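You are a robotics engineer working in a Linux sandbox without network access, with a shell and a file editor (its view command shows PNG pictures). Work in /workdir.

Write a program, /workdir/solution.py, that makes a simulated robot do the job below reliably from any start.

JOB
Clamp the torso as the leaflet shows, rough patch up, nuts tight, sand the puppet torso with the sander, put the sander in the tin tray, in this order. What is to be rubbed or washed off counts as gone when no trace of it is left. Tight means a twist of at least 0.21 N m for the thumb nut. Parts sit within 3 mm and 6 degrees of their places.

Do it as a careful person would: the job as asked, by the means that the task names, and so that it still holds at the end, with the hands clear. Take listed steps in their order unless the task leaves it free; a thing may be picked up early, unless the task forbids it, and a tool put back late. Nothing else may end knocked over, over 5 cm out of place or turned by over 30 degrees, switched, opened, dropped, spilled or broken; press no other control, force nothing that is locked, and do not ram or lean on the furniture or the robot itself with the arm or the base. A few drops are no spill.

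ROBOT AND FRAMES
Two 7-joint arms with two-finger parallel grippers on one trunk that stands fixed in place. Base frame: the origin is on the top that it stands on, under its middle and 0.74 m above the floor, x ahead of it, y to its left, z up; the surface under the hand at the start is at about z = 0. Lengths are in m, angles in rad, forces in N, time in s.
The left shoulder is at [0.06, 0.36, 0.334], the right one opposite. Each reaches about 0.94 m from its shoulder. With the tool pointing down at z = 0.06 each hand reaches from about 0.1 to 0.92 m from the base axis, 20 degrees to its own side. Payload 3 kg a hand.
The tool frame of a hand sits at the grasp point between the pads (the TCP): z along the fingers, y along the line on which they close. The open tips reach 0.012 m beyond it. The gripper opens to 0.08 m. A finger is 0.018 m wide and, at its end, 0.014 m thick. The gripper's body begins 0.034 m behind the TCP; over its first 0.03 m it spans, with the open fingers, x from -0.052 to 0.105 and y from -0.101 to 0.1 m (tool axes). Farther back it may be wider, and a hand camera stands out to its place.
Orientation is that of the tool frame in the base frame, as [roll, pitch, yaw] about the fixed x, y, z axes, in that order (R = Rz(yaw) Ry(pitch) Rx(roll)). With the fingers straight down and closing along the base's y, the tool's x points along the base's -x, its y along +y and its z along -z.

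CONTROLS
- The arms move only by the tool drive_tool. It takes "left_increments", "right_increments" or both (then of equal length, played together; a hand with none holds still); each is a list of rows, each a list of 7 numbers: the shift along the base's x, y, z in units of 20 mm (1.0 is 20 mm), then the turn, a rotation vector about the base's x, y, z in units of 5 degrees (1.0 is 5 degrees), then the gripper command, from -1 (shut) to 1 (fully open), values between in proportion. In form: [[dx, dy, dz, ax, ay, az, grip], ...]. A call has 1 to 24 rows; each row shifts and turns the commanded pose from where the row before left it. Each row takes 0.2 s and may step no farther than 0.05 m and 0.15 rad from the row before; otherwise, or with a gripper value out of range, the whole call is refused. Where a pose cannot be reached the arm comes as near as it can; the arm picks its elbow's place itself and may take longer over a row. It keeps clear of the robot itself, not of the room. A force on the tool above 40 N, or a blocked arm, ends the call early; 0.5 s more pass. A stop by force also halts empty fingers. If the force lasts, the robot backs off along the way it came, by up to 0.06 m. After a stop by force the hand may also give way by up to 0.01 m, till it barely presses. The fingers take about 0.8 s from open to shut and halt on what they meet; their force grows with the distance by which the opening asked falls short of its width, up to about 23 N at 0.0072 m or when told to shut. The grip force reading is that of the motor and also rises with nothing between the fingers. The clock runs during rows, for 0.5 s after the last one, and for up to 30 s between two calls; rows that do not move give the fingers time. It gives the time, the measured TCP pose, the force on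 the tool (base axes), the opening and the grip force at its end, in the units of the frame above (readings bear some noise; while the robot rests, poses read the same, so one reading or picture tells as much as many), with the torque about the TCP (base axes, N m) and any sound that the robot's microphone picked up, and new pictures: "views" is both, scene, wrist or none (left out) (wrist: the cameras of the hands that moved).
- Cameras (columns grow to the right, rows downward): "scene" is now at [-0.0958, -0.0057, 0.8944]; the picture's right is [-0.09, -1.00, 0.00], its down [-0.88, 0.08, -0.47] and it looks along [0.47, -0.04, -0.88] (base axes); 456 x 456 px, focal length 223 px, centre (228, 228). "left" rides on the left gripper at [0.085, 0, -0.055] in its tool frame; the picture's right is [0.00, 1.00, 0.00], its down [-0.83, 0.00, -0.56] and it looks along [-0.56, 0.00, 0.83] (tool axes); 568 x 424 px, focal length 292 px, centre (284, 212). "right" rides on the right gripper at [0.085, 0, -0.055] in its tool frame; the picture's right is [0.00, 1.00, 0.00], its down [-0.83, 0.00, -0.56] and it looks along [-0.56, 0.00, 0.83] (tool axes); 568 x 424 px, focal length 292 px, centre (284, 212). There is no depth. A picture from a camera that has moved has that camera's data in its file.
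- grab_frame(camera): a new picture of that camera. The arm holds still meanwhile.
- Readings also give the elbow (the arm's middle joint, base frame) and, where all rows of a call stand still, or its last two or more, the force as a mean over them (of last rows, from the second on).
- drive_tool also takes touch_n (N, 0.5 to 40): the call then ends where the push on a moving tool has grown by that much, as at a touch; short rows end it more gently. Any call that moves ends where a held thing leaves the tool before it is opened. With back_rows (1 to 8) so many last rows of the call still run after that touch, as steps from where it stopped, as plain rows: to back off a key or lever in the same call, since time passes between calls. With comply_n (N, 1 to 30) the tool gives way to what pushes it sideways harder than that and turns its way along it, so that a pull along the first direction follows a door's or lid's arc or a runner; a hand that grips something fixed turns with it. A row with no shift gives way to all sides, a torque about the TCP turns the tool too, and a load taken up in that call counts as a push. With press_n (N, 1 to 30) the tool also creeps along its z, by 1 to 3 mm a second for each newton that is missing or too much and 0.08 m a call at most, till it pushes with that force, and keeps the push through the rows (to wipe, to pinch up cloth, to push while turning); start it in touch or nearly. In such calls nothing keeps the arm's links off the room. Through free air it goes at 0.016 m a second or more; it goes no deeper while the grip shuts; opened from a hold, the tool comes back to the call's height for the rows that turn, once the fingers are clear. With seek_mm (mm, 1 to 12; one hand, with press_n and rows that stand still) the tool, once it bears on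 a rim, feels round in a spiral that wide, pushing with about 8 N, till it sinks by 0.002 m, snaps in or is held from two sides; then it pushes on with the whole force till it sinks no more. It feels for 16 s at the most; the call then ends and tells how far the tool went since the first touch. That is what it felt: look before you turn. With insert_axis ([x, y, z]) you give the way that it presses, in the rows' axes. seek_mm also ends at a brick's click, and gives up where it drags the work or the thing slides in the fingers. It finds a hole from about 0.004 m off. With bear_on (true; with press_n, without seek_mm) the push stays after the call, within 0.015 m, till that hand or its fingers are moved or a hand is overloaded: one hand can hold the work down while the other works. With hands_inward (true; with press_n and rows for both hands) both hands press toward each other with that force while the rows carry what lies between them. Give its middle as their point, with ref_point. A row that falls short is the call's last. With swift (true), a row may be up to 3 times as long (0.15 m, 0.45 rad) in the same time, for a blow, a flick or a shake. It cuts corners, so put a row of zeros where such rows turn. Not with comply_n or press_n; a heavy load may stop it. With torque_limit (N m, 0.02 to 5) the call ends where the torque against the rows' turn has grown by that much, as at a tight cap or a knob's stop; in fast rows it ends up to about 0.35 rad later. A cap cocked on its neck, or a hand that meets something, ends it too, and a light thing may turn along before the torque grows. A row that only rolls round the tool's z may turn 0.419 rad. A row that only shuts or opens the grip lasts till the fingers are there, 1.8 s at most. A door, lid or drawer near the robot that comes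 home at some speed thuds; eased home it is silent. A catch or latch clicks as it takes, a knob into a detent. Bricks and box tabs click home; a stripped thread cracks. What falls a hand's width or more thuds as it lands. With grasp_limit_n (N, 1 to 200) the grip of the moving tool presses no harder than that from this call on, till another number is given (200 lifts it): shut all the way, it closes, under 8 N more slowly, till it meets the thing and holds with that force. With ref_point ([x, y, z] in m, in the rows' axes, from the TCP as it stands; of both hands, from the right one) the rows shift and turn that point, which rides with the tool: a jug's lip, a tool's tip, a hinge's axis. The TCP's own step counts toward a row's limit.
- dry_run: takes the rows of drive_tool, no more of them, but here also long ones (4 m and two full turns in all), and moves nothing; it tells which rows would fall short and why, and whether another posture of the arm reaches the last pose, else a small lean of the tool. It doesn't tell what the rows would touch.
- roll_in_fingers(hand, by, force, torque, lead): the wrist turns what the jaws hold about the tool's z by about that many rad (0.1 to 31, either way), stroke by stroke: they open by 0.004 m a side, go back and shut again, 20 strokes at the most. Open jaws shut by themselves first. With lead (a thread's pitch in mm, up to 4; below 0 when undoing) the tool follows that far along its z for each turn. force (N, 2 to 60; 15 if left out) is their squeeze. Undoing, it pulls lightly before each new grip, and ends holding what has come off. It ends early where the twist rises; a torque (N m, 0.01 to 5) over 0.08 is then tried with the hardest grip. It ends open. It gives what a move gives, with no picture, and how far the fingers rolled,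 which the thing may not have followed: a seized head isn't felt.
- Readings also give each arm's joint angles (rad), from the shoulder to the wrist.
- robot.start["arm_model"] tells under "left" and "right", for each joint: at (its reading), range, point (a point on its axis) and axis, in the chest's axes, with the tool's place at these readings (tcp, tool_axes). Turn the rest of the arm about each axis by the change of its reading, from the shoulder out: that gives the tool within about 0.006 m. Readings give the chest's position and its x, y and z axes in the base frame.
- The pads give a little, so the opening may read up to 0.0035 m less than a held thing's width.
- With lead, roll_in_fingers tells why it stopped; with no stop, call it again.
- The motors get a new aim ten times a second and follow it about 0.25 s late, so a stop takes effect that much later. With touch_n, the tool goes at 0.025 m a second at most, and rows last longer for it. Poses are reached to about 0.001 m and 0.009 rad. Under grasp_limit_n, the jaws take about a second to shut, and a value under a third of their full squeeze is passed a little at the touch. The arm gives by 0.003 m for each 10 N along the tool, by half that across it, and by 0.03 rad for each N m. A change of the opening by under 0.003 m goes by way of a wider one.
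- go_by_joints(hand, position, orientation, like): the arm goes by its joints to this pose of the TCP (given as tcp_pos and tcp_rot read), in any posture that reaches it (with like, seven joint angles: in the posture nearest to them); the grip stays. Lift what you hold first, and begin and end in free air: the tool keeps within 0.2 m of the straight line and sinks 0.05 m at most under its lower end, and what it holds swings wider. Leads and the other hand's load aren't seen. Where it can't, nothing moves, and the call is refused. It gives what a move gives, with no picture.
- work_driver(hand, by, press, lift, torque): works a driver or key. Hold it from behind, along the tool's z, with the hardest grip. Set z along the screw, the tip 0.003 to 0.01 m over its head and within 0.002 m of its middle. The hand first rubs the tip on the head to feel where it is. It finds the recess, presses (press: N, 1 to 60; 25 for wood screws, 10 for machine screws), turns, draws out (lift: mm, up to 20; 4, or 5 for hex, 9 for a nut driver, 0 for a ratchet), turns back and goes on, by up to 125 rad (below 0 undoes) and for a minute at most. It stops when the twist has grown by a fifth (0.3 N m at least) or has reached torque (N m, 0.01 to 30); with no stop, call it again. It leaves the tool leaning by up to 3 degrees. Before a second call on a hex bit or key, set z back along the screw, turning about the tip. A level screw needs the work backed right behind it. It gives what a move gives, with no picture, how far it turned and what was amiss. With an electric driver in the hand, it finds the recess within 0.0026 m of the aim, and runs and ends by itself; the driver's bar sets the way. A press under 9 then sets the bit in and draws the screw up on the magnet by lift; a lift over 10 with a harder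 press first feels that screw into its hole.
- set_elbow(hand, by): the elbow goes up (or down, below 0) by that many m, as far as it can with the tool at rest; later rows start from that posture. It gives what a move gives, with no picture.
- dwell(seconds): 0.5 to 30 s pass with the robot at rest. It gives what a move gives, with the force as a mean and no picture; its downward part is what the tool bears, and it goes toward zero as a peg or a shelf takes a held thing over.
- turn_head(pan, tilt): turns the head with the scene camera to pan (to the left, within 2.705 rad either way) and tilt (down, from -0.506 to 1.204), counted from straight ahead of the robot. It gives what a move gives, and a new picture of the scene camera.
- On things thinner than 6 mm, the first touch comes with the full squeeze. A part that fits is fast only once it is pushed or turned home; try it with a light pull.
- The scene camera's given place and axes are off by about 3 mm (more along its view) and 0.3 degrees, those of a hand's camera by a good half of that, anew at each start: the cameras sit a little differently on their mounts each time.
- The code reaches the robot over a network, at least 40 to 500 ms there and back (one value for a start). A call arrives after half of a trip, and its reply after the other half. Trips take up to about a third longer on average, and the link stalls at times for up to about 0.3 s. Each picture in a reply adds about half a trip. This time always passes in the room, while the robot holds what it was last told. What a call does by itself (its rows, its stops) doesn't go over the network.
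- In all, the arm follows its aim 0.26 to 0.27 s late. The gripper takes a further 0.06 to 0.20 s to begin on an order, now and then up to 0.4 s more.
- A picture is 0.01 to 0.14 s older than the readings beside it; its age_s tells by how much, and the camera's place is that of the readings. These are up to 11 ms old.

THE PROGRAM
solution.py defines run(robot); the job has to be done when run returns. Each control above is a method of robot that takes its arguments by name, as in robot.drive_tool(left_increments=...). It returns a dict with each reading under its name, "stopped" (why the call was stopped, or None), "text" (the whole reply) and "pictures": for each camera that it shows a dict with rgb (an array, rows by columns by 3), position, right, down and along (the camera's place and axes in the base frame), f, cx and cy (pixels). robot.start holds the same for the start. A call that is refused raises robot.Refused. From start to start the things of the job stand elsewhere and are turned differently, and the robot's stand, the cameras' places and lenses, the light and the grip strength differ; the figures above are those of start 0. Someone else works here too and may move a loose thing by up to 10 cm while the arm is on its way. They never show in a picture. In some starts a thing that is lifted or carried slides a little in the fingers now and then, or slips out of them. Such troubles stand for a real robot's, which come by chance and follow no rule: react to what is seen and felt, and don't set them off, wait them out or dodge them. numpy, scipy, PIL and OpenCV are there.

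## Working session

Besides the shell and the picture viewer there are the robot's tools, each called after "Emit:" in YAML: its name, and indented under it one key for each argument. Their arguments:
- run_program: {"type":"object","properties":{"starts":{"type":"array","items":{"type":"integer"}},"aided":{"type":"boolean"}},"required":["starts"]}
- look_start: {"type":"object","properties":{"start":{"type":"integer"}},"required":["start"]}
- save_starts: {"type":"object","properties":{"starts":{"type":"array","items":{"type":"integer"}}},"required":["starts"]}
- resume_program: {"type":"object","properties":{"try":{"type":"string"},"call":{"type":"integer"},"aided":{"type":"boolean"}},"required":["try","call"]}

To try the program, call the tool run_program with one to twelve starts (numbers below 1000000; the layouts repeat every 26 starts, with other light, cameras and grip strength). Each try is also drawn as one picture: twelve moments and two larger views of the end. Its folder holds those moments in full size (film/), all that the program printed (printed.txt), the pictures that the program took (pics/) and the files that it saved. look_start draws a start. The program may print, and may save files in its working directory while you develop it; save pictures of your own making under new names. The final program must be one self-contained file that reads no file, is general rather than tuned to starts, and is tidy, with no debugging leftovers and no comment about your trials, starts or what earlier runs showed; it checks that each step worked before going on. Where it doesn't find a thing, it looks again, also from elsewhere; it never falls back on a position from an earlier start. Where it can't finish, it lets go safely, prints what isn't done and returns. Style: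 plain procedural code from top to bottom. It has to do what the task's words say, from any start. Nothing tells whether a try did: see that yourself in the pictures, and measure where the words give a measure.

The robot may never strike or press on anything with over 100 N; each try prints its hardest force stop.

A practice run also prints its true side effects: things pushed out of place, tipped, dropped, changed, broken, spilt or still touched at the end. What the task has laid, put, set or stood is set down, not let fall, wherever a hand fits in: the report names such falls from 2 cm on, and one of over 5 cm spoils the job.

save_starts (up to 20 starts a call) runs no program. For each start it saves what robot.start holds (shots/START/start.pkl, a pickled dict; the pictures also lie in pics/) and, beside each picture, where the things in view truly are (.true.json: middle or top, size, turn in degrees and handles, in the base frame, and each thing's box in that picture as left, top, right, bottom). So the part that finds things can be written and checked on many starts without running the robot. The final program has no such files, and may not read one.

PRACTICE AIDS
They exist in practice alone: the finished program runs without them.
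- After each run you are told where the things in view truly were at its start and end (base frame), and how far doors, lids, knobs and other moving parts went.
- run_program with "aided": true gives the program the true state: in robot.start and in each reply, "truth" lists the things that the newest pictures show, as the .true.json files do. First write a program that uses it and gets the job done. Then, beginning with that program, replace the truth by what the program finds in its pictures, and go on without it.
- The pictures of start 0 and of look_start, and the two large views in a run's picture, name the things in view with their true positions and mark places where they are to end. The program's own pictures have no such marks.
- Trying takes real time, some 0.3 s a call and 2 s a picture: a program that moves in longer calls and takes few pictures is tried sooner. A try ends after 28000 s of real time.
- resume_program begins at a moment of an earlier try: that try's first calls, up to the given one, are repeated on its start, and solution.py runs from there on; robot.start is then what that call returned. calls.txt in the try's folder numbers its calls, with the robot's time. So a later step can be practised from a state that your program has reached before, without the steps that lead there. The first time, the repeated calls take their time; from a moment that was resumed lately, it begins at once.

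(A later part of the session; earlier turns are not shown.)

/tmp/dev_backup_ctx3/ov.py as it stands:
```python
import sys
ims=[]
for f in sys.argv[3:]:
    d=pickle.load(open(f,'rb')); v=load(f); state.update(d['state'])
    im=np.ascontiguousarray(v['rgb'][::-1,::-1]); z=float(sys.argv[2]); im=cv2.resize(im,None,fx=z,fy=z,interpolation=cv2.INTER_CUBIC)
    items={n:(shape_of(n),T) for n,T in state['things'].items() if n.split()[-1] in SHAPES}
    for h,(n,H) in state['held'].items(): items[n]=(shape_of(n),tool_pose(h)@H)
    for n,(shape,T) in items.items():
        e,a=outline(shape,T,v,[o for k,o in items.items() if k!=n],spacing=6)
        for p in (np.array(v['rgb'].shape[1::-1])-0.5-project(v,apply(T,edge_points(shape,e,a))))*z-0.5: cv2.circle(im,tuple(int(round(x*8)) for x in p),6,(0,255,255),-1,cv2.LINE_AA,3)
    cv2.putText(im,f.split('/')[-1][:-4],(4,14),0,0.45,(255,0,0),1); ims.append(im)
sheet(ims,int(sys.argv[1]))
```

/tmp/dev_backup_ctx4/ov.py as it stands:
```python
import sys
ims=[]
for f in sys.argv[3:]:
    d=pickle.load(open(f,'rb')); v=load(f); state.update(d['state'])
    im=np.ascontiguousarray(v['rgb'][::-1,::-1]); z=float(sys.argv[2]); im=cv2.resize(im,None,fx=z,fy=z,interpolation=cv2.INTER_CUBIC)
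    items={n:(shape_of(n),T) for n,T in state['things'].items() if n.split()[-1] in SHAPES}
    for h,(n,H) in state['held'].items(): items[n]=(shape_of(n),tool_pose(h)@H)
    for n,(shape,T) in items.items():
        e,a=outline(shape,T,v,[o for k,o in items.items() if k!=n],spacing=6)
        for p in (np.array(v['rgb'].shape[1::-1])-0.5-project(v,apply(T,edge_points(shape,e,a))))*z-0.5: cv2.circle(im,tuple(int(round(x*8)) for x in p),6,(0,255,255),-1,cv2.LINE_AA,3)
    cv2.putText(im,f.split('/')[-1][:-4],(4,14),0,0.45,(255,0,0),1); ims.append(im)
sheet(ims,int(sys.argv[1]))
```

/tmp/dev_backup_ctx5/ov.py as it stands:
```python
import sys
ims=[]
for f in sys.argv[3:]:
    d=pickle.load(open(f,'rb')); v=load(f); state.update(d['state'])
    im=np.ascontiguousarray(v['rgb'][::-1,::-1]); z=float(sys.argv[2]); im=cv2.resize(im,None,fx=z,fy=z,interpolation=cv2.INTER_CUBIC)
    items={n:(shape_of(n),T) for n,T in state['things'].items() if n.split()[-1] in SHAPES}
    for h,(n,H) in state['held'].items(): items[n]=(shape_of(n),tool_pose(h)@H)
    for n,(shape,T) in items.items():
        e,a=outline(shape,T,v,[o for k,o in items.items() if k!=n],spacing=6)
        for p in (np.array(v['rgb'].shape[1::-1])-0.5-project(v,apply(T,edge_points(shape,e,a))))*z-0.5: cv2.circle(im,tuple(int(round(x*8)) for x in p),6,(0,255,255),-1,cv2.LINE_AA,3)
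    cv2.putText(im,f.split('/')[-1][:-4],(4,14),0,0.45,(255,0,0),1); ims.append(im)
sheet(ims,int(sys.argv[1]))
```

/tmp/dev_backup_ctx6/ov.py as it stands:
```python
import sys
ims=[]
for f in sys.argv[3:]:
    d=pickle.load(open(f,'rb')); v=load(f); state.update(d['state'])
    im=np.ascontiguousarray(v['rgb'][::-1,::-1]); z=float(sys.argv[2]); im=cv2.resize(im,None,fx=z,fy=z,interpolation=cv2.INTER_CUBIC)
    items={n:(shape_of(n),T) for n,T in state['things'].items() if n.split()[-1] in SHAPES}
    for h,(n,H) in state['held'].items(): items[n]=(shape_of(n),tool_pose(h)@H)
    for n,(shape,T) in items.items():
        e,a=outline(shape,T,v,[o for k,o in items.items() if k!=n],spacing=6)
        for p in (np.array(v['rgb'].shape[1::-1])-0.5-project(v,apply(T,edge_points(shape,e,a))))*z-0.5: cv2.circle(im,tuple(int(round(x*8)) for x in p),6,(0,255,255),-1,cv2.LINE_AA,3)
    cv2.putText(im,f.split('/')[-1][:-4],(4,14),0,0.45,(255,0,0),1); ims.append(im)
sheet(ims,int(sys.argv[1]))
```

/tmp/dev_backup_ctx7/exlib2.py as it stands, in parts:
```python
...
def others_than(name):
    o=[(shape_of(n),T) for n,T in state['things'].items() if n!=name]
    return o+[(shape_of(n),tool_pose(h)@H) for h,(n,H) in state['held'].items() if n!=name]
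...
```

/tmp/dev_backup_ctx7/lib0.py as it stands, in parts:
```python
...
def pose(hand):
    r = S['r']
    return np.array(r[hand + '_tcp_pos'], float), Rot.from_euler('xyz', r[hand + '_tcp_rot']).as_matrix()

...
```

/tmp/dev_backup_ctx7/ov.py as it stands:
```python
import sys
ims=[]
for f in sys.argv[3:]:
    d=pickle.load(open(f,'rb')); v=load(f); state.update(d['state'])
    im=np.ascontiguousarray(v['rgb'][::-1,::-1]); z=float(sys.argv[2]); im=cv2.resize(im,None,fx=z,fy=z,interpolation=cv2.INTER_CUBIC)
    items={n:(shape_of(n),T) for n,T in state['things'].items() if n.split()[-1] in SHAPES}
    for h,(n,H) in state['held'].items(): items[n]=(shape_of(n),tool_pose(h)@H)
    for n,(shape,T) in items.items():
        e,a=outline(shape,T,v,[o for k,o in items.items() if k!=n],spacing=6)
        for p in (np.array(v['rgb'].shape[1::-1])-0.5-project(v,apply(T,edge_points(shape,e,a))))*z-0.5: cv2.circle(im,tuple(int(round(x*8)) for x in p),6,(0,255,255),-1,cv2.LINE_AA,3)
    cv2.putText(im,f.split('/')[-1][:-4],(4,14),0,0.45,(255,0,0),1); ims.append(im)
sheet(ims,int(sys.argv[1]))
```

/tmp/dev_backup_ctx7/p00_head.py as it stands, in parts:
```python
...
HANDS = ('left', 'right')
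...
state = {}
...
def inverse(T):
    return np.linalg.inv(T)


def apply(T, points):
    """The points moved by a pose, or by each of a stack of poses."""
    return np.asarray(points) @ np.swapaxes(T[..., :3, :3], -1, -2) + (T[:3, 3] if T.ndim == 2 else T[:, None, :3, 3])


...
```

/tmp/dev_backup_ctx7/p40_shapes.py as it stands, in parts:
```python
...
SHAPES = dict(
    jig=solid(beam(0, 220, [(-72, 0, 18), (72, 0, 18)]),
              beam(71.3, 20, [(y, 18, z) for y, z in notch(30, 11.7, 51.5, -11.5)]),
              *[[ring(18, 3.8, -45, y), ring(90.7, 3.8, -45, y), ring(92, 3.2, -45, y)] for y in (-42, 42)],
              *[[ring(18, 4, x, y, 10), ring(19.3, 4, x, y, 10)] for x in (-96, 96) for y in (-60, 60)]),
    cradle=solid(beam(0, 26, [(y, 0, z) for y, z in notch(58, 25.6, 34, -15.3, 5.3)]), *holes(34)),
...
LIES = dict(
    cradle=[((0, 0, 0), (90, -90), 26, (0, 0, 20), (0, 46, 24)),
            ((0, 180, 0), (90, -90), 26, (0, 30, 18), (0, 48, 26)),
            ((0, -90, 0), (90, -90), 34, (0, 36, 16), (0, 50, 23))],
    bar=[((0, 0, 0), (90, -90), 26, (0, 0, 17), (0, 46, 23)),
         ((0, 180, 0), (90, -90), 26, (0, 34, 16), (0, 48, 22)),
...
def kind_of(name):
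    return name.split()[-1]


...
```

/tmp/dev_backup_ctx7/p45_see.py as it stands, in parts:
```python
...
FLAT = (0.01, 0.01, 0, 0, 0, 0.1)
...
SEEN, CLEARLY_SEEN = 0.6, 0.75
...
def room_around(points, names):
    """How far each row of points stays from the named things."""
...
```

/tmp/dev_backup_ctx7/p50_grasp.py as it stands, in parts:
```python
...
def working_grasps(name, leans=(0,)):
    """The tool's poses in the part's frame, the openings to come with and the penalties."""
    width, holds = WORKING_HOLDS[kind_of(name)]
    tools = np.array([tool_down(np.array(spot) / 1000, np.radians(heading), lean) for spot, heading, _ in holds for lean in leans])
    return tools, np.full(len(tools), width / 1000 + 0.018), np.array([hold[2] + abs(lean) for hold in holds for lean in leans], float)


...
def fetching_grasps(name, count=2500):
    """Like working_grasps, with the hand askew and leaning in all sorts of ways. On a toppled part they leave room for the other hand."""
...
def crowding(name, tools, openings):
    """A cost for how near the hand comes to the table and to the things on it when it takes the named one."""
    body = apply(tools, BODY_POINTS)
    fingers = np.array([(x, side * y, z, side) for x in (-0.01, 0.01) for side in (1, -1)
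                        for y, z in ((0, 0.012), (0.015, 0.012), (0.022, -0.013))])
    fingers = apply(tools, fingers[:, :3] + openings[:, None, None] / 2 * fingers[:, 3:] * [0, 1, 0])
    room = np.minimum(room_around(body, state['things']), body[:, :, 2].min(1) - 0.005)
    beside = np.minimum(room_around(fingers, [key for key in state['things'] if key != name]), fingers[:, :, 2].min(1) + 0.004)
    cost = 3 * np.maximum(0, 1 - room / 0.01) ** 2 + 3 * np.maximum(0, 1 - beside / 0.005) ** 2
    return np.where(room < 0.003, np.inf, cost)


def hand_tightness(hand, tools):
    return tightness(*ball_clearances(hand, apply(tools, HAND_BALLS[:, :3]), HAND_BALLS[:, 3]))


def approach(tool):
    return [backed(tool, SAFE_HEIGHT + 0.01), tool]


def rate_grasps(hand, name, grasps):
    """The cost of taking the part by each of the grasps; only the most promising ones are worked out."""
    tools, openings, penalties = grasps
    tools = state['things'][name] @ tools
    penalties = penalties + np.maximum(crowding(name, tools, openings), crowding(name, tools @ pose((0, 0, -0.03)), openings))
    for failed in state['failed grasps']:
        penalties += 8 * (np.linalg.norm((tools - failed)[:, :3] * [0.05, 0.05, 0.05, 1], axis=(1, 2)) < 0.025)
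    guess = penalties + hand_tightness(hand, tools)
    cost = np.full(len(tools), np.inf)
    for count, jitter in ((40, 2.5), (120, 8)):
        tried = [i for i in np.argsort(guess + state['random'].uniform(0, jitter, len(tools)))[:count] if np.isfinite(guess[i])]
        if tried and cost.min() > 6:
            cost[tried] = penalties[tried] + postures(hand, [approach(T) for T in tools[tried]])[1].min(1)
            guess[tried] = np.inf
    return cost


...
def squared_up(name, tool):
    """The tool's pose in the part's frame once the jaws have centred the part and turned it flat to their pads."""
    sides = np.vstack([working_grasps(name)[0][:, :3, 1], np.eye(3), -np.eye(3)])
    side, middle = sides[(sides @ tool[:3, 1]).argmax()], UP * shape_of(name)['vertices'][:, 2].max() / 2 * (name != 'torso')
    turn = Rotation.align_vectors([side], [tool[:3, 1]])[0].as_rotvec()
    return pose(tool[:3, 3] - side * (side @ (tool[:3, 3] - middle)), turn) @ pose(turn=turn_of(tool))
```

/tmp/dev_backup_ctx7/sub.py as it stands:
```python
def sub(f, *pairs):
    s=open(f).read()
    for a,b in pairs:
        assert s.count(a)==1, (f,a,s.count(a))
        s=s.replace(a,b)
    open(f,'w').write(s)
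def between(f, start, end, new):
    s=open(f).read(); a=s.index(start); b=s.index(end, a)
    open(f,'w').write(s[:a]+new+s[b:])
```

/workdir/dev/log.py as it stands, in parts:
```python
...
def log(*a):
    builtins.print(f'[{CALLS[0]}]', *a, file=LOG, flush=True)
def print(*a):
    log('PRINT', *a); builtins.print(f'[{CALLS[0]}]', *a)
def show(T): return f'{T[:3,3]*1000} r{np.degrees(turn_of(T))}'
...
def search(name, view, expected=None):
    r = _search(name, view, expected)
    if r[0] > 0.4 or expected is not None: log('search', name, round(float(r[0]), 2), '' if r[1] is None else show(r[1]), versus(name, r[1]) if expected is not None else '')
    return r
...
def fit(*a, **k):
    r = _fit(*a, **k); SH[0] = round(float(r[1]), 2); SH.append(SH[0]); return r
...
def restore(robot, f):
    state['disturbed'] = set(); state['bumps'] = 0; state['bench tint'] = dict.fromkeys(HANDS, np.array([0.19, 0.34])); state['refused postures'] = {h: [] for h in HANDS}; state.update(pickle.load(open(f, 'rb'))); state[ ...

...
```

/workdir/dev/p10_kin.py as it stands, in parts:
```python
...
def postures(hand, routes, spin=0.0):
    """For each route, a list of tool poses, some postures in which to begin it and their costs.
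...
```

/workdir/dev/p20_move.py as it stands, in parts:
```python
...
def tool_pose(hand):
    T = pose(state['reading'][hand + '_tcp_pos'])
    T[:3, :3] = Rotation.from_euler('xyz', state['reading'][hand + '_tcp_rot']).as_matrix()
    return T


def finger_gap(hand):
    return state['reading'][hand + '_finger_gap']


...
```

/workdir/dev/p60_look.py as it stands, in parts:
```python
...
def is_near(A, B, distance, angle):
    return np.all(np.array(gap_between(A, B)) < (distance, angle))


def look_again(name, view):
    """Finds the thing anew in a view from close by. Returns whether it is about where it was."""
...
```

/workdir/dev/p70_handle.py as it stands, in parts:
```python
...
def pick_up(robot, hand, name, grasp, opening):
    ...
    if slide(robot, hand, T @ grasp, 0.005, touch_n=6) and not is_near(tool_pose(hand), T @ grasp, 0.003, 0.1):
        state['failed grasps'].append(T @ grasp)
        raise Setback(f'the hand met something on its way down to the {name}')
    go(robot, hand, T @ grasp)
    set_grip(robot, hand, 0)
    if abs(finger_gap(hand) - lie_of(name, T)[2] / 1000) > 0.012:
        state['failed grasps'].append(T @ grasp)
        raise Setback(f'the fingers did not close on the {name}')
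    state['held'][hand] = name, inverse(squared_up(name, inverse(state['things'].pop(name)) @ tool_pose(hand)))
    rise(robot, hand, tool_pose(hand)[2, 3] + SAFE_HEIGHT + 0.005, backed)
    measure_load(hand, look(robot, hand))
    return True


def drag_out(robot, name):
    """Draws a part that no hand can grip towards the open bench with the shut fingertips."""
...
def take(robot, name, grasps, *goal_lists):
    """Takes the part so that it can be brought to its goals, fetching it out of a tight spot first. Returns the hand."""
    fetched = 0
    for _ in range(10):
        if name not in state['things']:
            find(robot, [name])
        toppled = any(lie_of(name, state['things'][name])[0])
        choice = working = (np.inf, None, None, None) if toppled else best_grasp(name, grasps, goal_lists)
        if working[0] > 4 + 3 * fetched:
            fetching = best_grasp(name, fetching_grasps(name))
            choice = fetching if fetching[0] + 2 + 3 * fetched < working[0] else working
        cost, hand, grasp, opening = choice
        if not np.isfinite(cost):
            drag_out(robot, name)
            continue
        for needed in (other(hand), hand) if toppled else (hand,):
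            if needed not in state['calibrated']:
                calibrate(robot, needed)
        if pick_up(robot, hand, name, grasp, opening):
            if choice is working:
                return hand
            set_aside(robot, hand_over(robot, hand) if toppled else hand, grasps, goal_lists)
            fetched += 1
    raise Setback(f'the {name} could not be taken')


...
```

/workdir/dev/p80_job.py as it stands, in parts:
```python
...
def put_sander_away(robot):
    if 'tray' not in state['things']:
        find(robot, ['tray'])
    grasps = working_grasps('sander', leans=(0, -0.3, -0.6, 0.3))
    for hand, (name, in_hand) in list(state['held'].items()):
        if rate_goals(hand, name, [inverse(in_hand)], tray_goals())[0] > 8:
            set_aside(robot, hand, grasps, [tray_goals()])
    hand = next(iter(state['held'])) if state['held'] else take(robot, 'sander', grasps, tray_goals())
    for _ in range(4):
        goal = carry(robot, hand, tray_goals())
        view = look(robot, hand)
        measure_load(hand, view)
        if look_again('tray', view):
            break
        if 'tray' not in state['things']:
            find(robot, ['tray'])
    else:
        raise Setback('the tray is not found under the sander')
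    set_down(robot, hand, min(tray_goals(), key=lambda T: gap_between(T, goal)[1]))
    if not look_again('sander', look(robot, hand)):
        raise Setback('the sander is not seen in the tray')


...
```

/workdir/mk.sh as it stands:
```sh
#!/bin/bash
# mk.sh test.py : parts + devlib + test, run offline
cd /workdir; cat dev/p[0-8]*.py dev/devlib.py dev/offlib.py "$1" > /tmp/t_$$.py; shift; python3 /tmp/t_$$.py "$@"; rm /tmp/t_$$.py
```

```bash
cd /workdir; ./mk.sh dev/ov.py 2 1 runs/063_start69/v038.pkl runs/063_start69/v043.pkl runs/063_start69/v045.pkl runs/063_start69/v047.pkl; grep "TOUCH\|NEAR" runs/063_start69/log.txt | tail -16 | cut -c1-120
```

```text
[87]   drive r {'touch_n': 4} [290.9 -31.8 129.5] F [0.1 0.5 0.1] gap 25.4 stopped in row 2 (right hand): TOUCH 
[98]   drive r {'touch_n': 4} [289.6 -32.8  62.7] F [-0.1 -0.3 -0.5] gap 25.4 stopped in row 24 (right hand): TOUCH 
[128]   drive r {'touch_n': 4} [275.5 -76.7  58.5] F [ 0.3 -1.1  0. ] gap 56.8 stopped in row 10 (right hand): TOUCH 
[154]   drive r {'touch_n': 4} [287.7 -34.8  79.4] F [-0.2 -0.8 -0.6] gap 25.1 stopped in row 16 (right hand): TOUCH 
[209]   drive r {'touch_n': 6} [ 578.8 -314.    29.7] F [0.2 0.  2.5] gap 48.9 stopped in row 9 (right hand): TOUCH 
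[219]   drive r {'touch_n': 6} [ 577.7 -314.    30.4] F [0.5 0.2 2. ] gap 51.1 stopped in row 9 (right hand): TOUCH 
[230]   drive r {'touch_n': 6} [ 570.7 -311.4   32.4] F [-0.6  1.   1.9] gap 53.9 stopped in row 8 (right hand): TOUCH 
[239]   drive r {'touch_n': 6} [ 575.6 -312.1   29.8] F [1.5 0.5 1.7] gap 52.9 stopped in row 9 (right hand): TOUCH 
[250]   drive r {'touch_n': 6} [ 570.5 -311.8   32.5] F [-0.5  0.   2. ] gap 52.9 stopped in row 9 (right hand): TOUCH 
[260]   drive r {'touch_n': 6} [ 574.3 -311.2   30.4] F [0.3 0.6 0.3] gap 51.8 stopped in row 8 (right hand): TOUCH 
[265] NEAR right go_by_joints 18
[266] NEAR right drive_tool 19
[272]   drive r {'touch_n': 6} [ 582.  -315.9   27.6] F [0.5 0.7 1. ] gap 47.9 stopped in row 11 (right hand): TOUCH 
[273] NEAR right drive_tool 3
[283]   drive r {'touch_n': 6} [ 575.8 -313.1   30.9] F [-0.2  0.9  0.9] gap 54.0 stopped in row 8 (right hand): TOUCH 
[294]   drive r {'touch_n': 6} [ 577.2 -313.4   29.7] F [ 0.2 -0.8  1.2] gap 54.0 stopped in row 8 (right hand): TOUCH 
```

View /workdir/v/a.png

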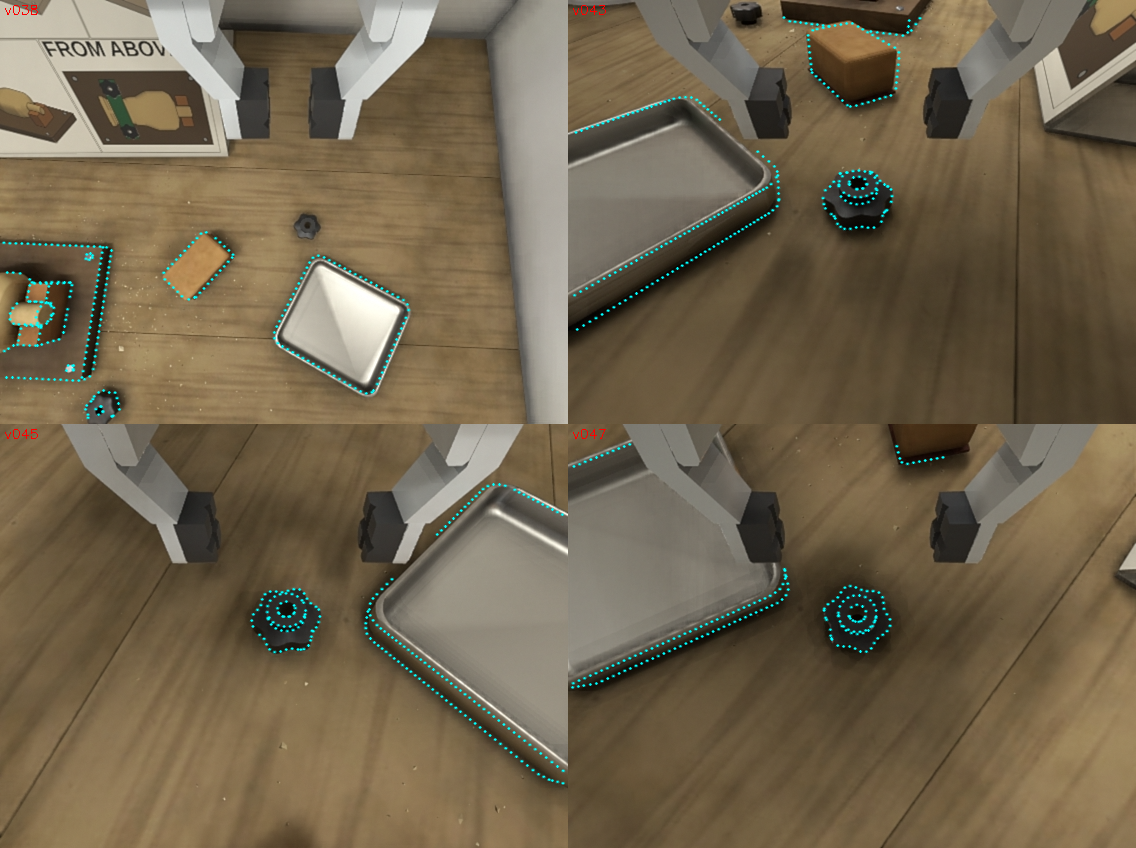

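```bash
cd /workdir; cat > dev/t64.py <<'EOF'
v=restore('runs/063_start69/v043.pkl'); state['failed grasps']=[]; name='first nut'
T=state['things'][name]; print(show(T), show(state['things']['tray']), 'nut in tray frame', apply(inverse(state['things']['tray']),T[:3,3])*1000, [((T[:3,3]-p)@n).round(3) for p,n in state['edges']])
g=fetching_grasps(name); tools=T@g[0]
cr=np.maximum(crowding(name,tools,g[1]),crowding(name,tools@pose((0,0,-0.03)),g[1]))
ht=hand_tightness('right',tools)
head=np.degrees(np.arctan2(tools[:,1,0],tools[:,0,0]))
for a in range(-180,180,20):
    m=(head>=a)&(head<a+20); tot=(g[2]+cr+ht)[m]; i=np.flatnonzero(m)[np.argsort(tot)[:12]]
    pc={h:postures(h,[approach(X) for X in tools[i]])[1].min(1) for h in HANDS}
    print(a,'pen %.1f crowd %.1f tight %.1f'%(g[2][i[0]],cr[i[0]],ht[i[0]]),'open',round(g[1][i[0]]*1000),{h:round((pc[h]+g[2][i]+cr[i]).min(),1) for h in HANDS})
EOF
./mk.sh dev/t64.py
```

```text
[ 577.0159 -313.4591   17.05  ] rot [  90.0839 -155.8361   -0.    ] [ 513.4886 -408.9161    0.    ] rot [  0.       0.     -80.1541] nut in tray frame [-83.188   78.9146  17.05  ] [np.float64(0.278), np.float64(0.241), np.float64(0.544), np.float64(0.95)]
-180 pen inf crowd 0.0 tight 0.0 open 52 {'left': np.float64(inf), 'right': np.float64(inf)}
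-160 pen inf crowd 0.0 tight 0.0 open 52 {'left': np.float64(inf), 'right': np.float64(inf)}
-140 pen inf crowd 0.0 tight 0.0 open 62 {'left': np.float64(inf), 'right': np.float64(inf)}
-120 pen inf crowd inf tight 0.0 open 52 {'left': np.float64(inf), 'right': np.float64(inf)}
-100 pen inf crowd inf tight 0.1 open 50 {'left': np.float64(inf), 'right': np.float64(inf)}
-80 pen inf crowd inf tight 0.7 open 52 {'left': np.float64(inf), 'right': np.float64(inf)}
-60 pen 5.6 crowd 2.6 tight 0.1 open 52 {'left': np.float64(14.0), 'right': np.float64(8.8)}
-40 pen 5.4 crowd 1.3 tight 0.0 open 50 {'left': np.float64(inf), 'right': np.float64(7.2)}
-20 pen 6.2 crowd 0.9 tight 0.4 open 54 {'left': np.float64(12.0), 'right': np.float64(8.1)}
0 pen inf crowd 0.0 tight 0.0 open 64 {'left': np.float64(inf), 'right': np.float64(inf)}
20 pen inf crowd inf tight 0.2 open 50 {'left': np.float64(inf), 'right': np.float64(inf)}
40 pen inf crowd inf tight 3.1 open 56 {'left': np.float64(inf), 'right': np.float64(inf)}
60 pen inf crowd 0.0 tight 2.4 open 56 {'left': np.float64(inf), 'right': np.float64(inf)}
80 pen inf crowd 0.0 tight 0.0 open 52 {'left': np.float64(inf), 'right': np.float64(inf)}
100 pen inf crowd inf tight 2.1 open 63 {'left': np.float64(inf), 'right': np.float64(inf)}
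120 pen 6.1 crowd 2.6 tight 0.0 open 52 {'left': np.float64(inf), 'right': np.float64(9.3)}
140 pen 5.3 crowd 1.5 tight 0.0 open 50 {'left': np.float64(inf), 'right': np.float64(7.3)}
160 pen 5.8 crowd 4.9 tight 0.8 open 53 {'left': np.float64(inf), 'right': np.float64(11.9)}
```

```bash
cd /workdir; awk -F'[][]' '$2>=548 && $2<=654' runs/063_start63/log.txt | cut -c1-150 | grep -v "lie \[\|best_grasp\|drive\|go_by" | head -50
```

```text
[559] v075 right
[559] search sander 0.85 [ 297.1 -175.9    0. ] r[  0.    0.  -85.1] err [ 0.1 -0.9 -0.3] yaw -85/-85.0 tilt 0/0
[562] v076 right
[566] v077 right
[566] search sander 0.84 [ 248.3 -211.9    0. ] r[  0.    0.  -84.5] 
[566] search sander 0.84 [ 248.4 -212.     0. ] r[ 0.   0.  96.7] 
[572] v078 right
[572] search sander 0.9 [ 248.5 -212.4    0. ] r[  0.    0.  -84.2] err [ 0.5 -0.4 -0.2] yaw -84/-85.0 tilt 0/0
[575] v079 right
[575] search sander 0.91 [ 247.  -212.8    0. ] r[  0.    0.  -84.5] err [-1.  -0.8 -0.3] yaw -84/-85.0 tilt 0/0
[581] v080 right
[581] load sander True 2 1.0 moved [ 1.4  0.6 -0.8] r[ 0.4 -0.9 -0.3] err [-0.1 -0.6  0.2] yaw -84/-84.0 tilt 1/0
[584] v081 right
[584] load sander True 51 1.0 moved [-0.1  0.   0. ] r[-0.1  0.   0. ] err [-0.2 -0.9 -0.1] yaw -84/-84.0 tilt 0/1
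[584] search tray 0.87 [ 441.  -371.8    0. ] r[  0.    0.  -84.8] err [18.   0.2 -0. ] yaw -85/-85.0 tilt 0/0
[587] v082 right
[587] load sander True 51 1.0 moved [ 0.3 -0.   0.4] r[ 0.  0. -0.] err [ 0.7 -0.1  0.1] yaw -85/-85.0 tilt 0/1
[587] search tray 0.76 [ 422.8 -373.1    0. ] r[  0.    0.  -85.4] err [-0.2 -1.1  0. ] yaw -85/-85.0 tilt 0/0
[590] v083 right
[590] load sander True 51 1.0 moved [-0.3  0.2 -0.3] r[ 0. -0.  0.] err [ 0.6 -0.3 -0.3] yaw -85/-85.0 tilt 0/1
[590] search tray 0.84 [ 441.2 -371.8    0. ] r[  0.    0.  -84.8] err [18.2  0.2  0. ] yaw -85/-85.0 tilt 0/0
[593] v084 right
[593] load sander True 51 1.0 moved [-0.2 -0.1  0.3] r[ 0.1 -0.1  0. ] err [-0.1 -0.1  0.2] yaw -85/-85.0 tilt 0/1
[593] search tray 0.85 [ 422.5 -373.2    0. ] r[  0.    0.  -85.1] err [-0.5 -1.2 -0. ] yaw -85/-85.0 tilt 0/0
[593] PRINT Setback in "put the sander in the tray": the tray is not found under the sander
[599] v085 right
[599] load sander True 51 0.97 moved [-0.5 -0.1  0.1] r[ 0.   0.1 -0. ] err [ 0.2 -1.2 -0. ] yaw -30/-30.0 tilt 0/1
[607] v086 right
[607] search sander 1.0 [190.5  56.    0. ] r[  0.    0.  150.6] err [-0.5 -2.  -0.3] yaw 151/-30.0 tilt 0/0
[610] v087 right
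[610] search sander 0.92 [191.2  57.    0.5] r[ -0.9   0.2 150.5] err [ 0.1 -0.9  0.2] yaw 151/-30.0 tilt 1/0
[614] PRINT Setback in "put the sander in the tray": the sander slipped out of the fingers
[621] v088 right
[621] search sander 0.91 [190.4  59.7   0. ] r[  0.    0.  148.8] 
[627] v089 right
[627] search sander 0.88 [189.8  58.9   0. ] r[  0.    0.  150.8] err [-0.2 -1.1 -0.3] yaw 151/-29.0 tilt 0/0
[630] v090 right
[630] search sander 0.96 [190.3  59.3   0.6] r[  0.1  -0.3 -29.2] err [ 0.2 -0.7  0.3] yaw -29/-29.0 tilt 0/0
[636] v091 right
[636] load sander True 2 0.97 moved [-1.2  0.6 -0.5] r[0.2 1.6 0.1] err [-1.  -2.9  0.5] yaw 151/-29.0 tilt 2/0
[640] v092 right
[640] load sander True 51 1.0 moved [ 3.6  0.  -0.1] r[-0.7 -2.4 -0.9] err [ 1.1 -1.   0.7] yaw 96/-85.0 tilt 2/2
[640] search tray 0.8 [ 422.1 -373.5    0. ] r[  0.    0.  -85.2] err [-0.9 -1.5 -0. ] yaw -85/-85.0 tilt 0/0
[646] v093 right
[646] search sander 0.84 [ 422.2 -373.7    4. ] r[ 0.   0.  94.4] err [ 0.2 -0.7 -0.3] yaw 94/-86.0 tilt 0/0
[646] ===== check the torso again t 1346.7 cpu 232
[651] v094 right
[651] refit_jig [0.92, 0.92] [349.5  15.1   0. ] r[ -0.   -0.  -99.1]
[651] centred 0.92 [ 4.5  0.4 52.4] r[-0.  -0.4 -0.2] err [ 0.2 -0.4  0.4] yaw -99/-99.0 tilt 0/0
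[651] ===== take the hands clear t 1357.5 cpu 233
```

```bash
cd /workdir; ./mk.sh dev/ov.py 2 0.8 runs/063_start63/v081.pkl runs/063_start63/v082.pkl runs/063_start63/v083.pkl runs/063_start63/v084.pkl; grep -h "search tray" runs/0{55,56,59,60,63}_start*/log.txt | grep err | sed 's/.*search tray \([0-9.]*\).*err \(\[[^]]*\]\).*/\1 \2/' | tr -d '[]' | awk '{d=sqrt($2*$2+$3*$3); printf "%s:%.0f ", $1, d}'
```

```text
0.78:2 0.93:1 0.82:16 0.76:5 0.9:3 0.92:3 0.72:3 0.9:1 0.73:3 0.9:2 0.92:3 0.79:3 0.79:3 0.86:2 0.91:1 0.69:2 0.95:2 0.75:8 0.96:1 0.77:3 0.95:2 0.93:2 0.89:1 0.95:2 0.8:1 0.84:2 0.78:3 0.83:1 0.76:2 0.9:4 0.88:1 0.9:3 0.91:1 0.77:1 0.81:3 0.94:2 0.89:3 0.88:2 0.77:1 0.77:3 0.84:1 0.91:3 0.86:3 0.91:3 0.93:5 0.86:3 0.87:18 0.76:1 0.84:18 0.85:1 0.8:2 0.78:1 0.91:3 0.93:3 0.83:1 0.62:3 0.86:1 0.8:3 0.95:1 0.94:1 
```

View /workdir/v/a.png

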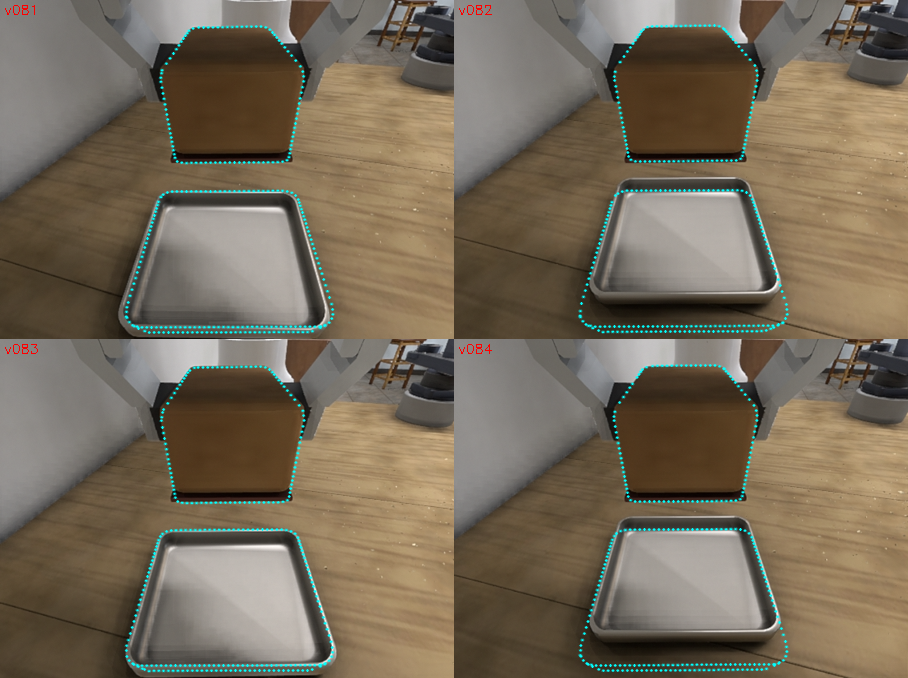

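```bash
cd /workdir; cat > /tmp/e8.py <<'EOF'
exec(open('dev/sub.py').read())
sub('dev/p50_grasp.py',
 ("""    sides = np.vstack([working_grasps(name)[0][:, :3, 1], np.eye(3), -np.eye(3)])
""","""    axes = np.hstack(working_grasps(name)[0][:, :3, :3]).T
    sides = np.vstack([axes, -axes])
"""),
 ("for x in (-0.01, 0.01) for side in (1, -1)\n","for x in (-0.01, 0, 0.01) for side in (1, -1)\n"),
 ("    return np.where(room < 0.003, np.inf, cost)\n","    return np.where((room < 0.003) | (beside < -0.002), np.inf, cost)\n"),
 ("""        penalties += 8 * (np.linalg.norm((tools - failed)[:, :3] * [0.05, 0.05, 0.05, 1], axis=(1, 2)) < 0.025)
""","""        on_same_spot = np.linalg.norm(tools[:, :3, 3] - failed[:3, 3], axis=1) < 0.02
        penalties += on_same_spot * (4 * (np.abs(tools[:, :3, 1] @ failed[:3, 1]) > 0.8) + 6 * (tools[:, :3, 0] @ failed[:3, 0] > 0.92))
"""))
sub('dev/p70_handle.py',
 ("""        if not np.isfinite(cost):
            drag_out(robot, name)
""","""        if not np.isfinite(cost) or len(state['failed grasps']) >= 3:
            state['failed grasps'] = []
            drag_out(robot, name)
"""),
 ("""    state['held'][hand] = name, inverse(squared_up(name, inverse(state['things'].pop(name)) @ tool_pose(hand)))
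""","""    state['failed grasps'] = []
    state['held'][hand] = name, inverse(squared_up(name, inverse(state['things'].pop(name)) @ tool_pose(hand)))
"""))
sub('dev/p80_job.py',
 ("""        if look_again('tray', view):
            break
""","""        tray, share = fit(SHAPES['tray'], state['things']['tray'], [view], FLAT, others=others_than('tray'))
        if share > CLEARLY_SEEN and is_near(tray, state['things']['tray'], 0.008, 0.1):
            state['things']['tray'] = tray
            break
        if look_again('tray', view):
            break
"""))
EOF
python3 /tmp/e8.py; ./mk.sh dev/t64.py | cut -c1-120; cat > dev/t65.py <<'EOF'
import re
out=[]
for d in sorted(glob.glob('runs/06[03]_start*')+glob.glob('runs/059_start*')):
    last=None
    for l in open(d+'/log.txt'):
        m=re.search(r'\] (v\d+) ',l)
        if m: last=m.group(1)
        if 'search tray' in l and 'err' in l:
            v=restore(f'{d}/{last}.pkl'); T0=state['things']['tray']; T,sh=fit(SHAPES['tray'],T0,[v],FLAT,others=others_than('tray'))
            t=[t for t in v['truth'] if t['name']=='tin tray'][0]['centre']
            out.append(f"{sh:.2f}:{np.linalg.norm(T0[:2,3]-t[:2])*1000:.0f}>{np.linalg.norm(T[:2,3]-t[:2])*1000:.0f}")
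print(' '.join(out))
EOF
./mk.sh dev/t65.py
```

```text
[ 577.0159 -313.4591   17.05  ] rot [  90.0839 -155.8361   -0.    ] [ 513.4886 -408.9161    0.    ] rot [  0.       0.  
-180 pen 5.6 crowd 0.0 tight 0.0 open 53 {'left': np.float64(inf), 'right': np.float64(6.0)}
-160 pen 5.0 crowd 0.0 tight 0.0 open 48 {'left': np.float64(inf), 'right': np.float64(5.4)}
-140 pen 5.5 crowd 0.0 tight 0.0 open 52 {'left': np.float64(inf), 'right': np.float64(6.0)}
-120 pen 5.6 crowd 0.0 tight 0.0 open 52 {'left': np.float64(inf), 'right': np.float64(6.1)}
-100 pen 5.0 crowd 0.0 tight 0.0 open 48 {'left': np.float64(inf), 'right': np.float64(5.5)}
-80 pen 5.6 crowd 0.0 tight 0.0 open 53 {'left': np.float64(inf), 'right': np.float64(6.0)}
-60 pen 6.2 crowd 3.8 tight 0.0 open 52 {'left': np.float64(inf), 'right': np.float64(10.5)}
-40 pen 5.5 crowd 2.3 tight 1.3 open 48 {'left': np.float64(13.1), 'right': np.float64(9.8)}
-20 pen 6.2 crowd 0.9 tight 0.4 open 54 {'left': np.float64(12.0), 'right': np.float64(8.1)}
0 pen 5.5 crowd 0.0 tight 0.0 open 52 {'left': np.float64(inf), 'right': np.float64(6.0)}
20 pen 4.9 crowd 0.0 tight 0.0 open 48 {'left': np.float64(inf), 'right': np.float64(5.5)}
40 pen 5.6 crowd 0.0 tight 0.0 open 52 {'left': np.float64(inf), 'right': np.float64(6.4)}
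60 pen 5.8 crowd 0.0 tight 0.0 open 52 {'left': np.float64(inf), 'right': np.float64(6.3)}
80 pen 5.0 crowd 0.0 tight 0.0 open 48 {'left': np.float64(inf), 'right': np.float64(5.5)}
100 pen 5.6 crowd 0.0 tight 0.0 open 53 {'left': np.float64(inf), 'right': np.float64(6.1)}
120 pen 6.3 crowd 3.2 tight 0.0 open 54 {'left': np.float64(inf), 'right': np.float64(10.3)}
140 pen 5.1 crowd 4.5 tight 0.1 open 48 {'left': np.float64(inf), 'right': np.float64(10.1)}
160 pen 5.8 crowd 4.9 tight 0.8 open 53 {'left': np.float64(inf), 'right': np.float64(11.9)}
0.84:4>4 0.88:3>1 0.93:3>2 0.79:2>1 0.90:4>1 0.89:2>2 0.82:4>0 0.88:4>2 0.77:6>4 0.85:5>2 0.89:4>3 0.69:3>2 0.78:2>1 0.79:1>3 0.39:10>9 0.78:3>2 0.78:4>1 0.76:4>2 0.76:2>4 0.82:4>0 0.85:3>1 0.62:6>3 0.88:5>3 0.75:4>1 0.81:1>2 0.65:3>2 0.35:18>20 0.66:1>1 0.40:18>20 0.80:1>2 0.69:3>3 0.89:1>3 0.84:0>2 0.82:2>1 0.61:2>1 0.85:5>3 0.76:1>1 0.94:2>1 0.93:5>1
```

```bash
cd /workdir; sed -i "s/if share > CLEARLY_SEEN and is_near(tray/if share > SEEN and is_near(tray/" dev/p80_job.py; cat > dev/t66.py <<'EOF'
import re
def beside_of(name,tools,openings):
    fingers = np.array([(x, side * y, z, side) for x in (-0.01, 0, 0.01) for side in (1, -1) for y, z in ((0, 0.012), (0.015, 0.012), (0.022, -0.013))])
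    fingers = apply(tools, fingers[:, :3] + openings[:, None, None] / 2 * fingers[:, 3:] * [0, 1, 0])
    return np.minimum(room_around(fingers, [key for key in state['things'] if key != name]), fingers[:, :, 2].min(1) + 0.004)
for d in sorted(glob.glob('runs/06[03]_start*')+glob.glob('runs/05[569]_start*')):
    last=None; L=open(d+'/log.txt').read().split('\n'); out=[]
    for i,l in enumerate(L):
        m=re.search(r'\] (v\d+) (\w+)',l)
        if m: last=m.group(1); hand=m.group(2)
        m=re.search(r"drive . \{'touch_n': 6\} \[([^\]]*)\]",l)
        if m:
            v=restore(f'{d}/{last}.pkl'); T=tool_pose(hand); T[:3,3]=np.array(m.group(1).split(),float)/1000
            name=min([n for n in state['things'] if kind_of(n) in LIES],key=lambda n:np.linalg.norm(state['things'][n][:2,3]-T[:2,3]))
            b=beside_of(name,T[None],np.array([finger_gap(hand)]))[0]
            if b<0.001: out.append(f"{name}:{b*1000:.1f}{'T' if 'TOUCH' in l else ''}")
    if out: print(d,out)
EOF
./mk.sh dev/t66.py
```

```text
runs/063_start69 ['first nut:-0.2T', 'first nut:0.5T', 'first nut:-0.1T', 'first nut:0.2T', 'first nut:-0.5T', 'first nut:0.2T', 'first nut:0.1T', 'first nut:-0.3T']
```

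```bash
cd /workdir; sed -i 's/(beside < -0.002)/(beside < 0.001)/' dev/p50_grasp.py; ./build.sh
```

```text
1866 solution.py
```

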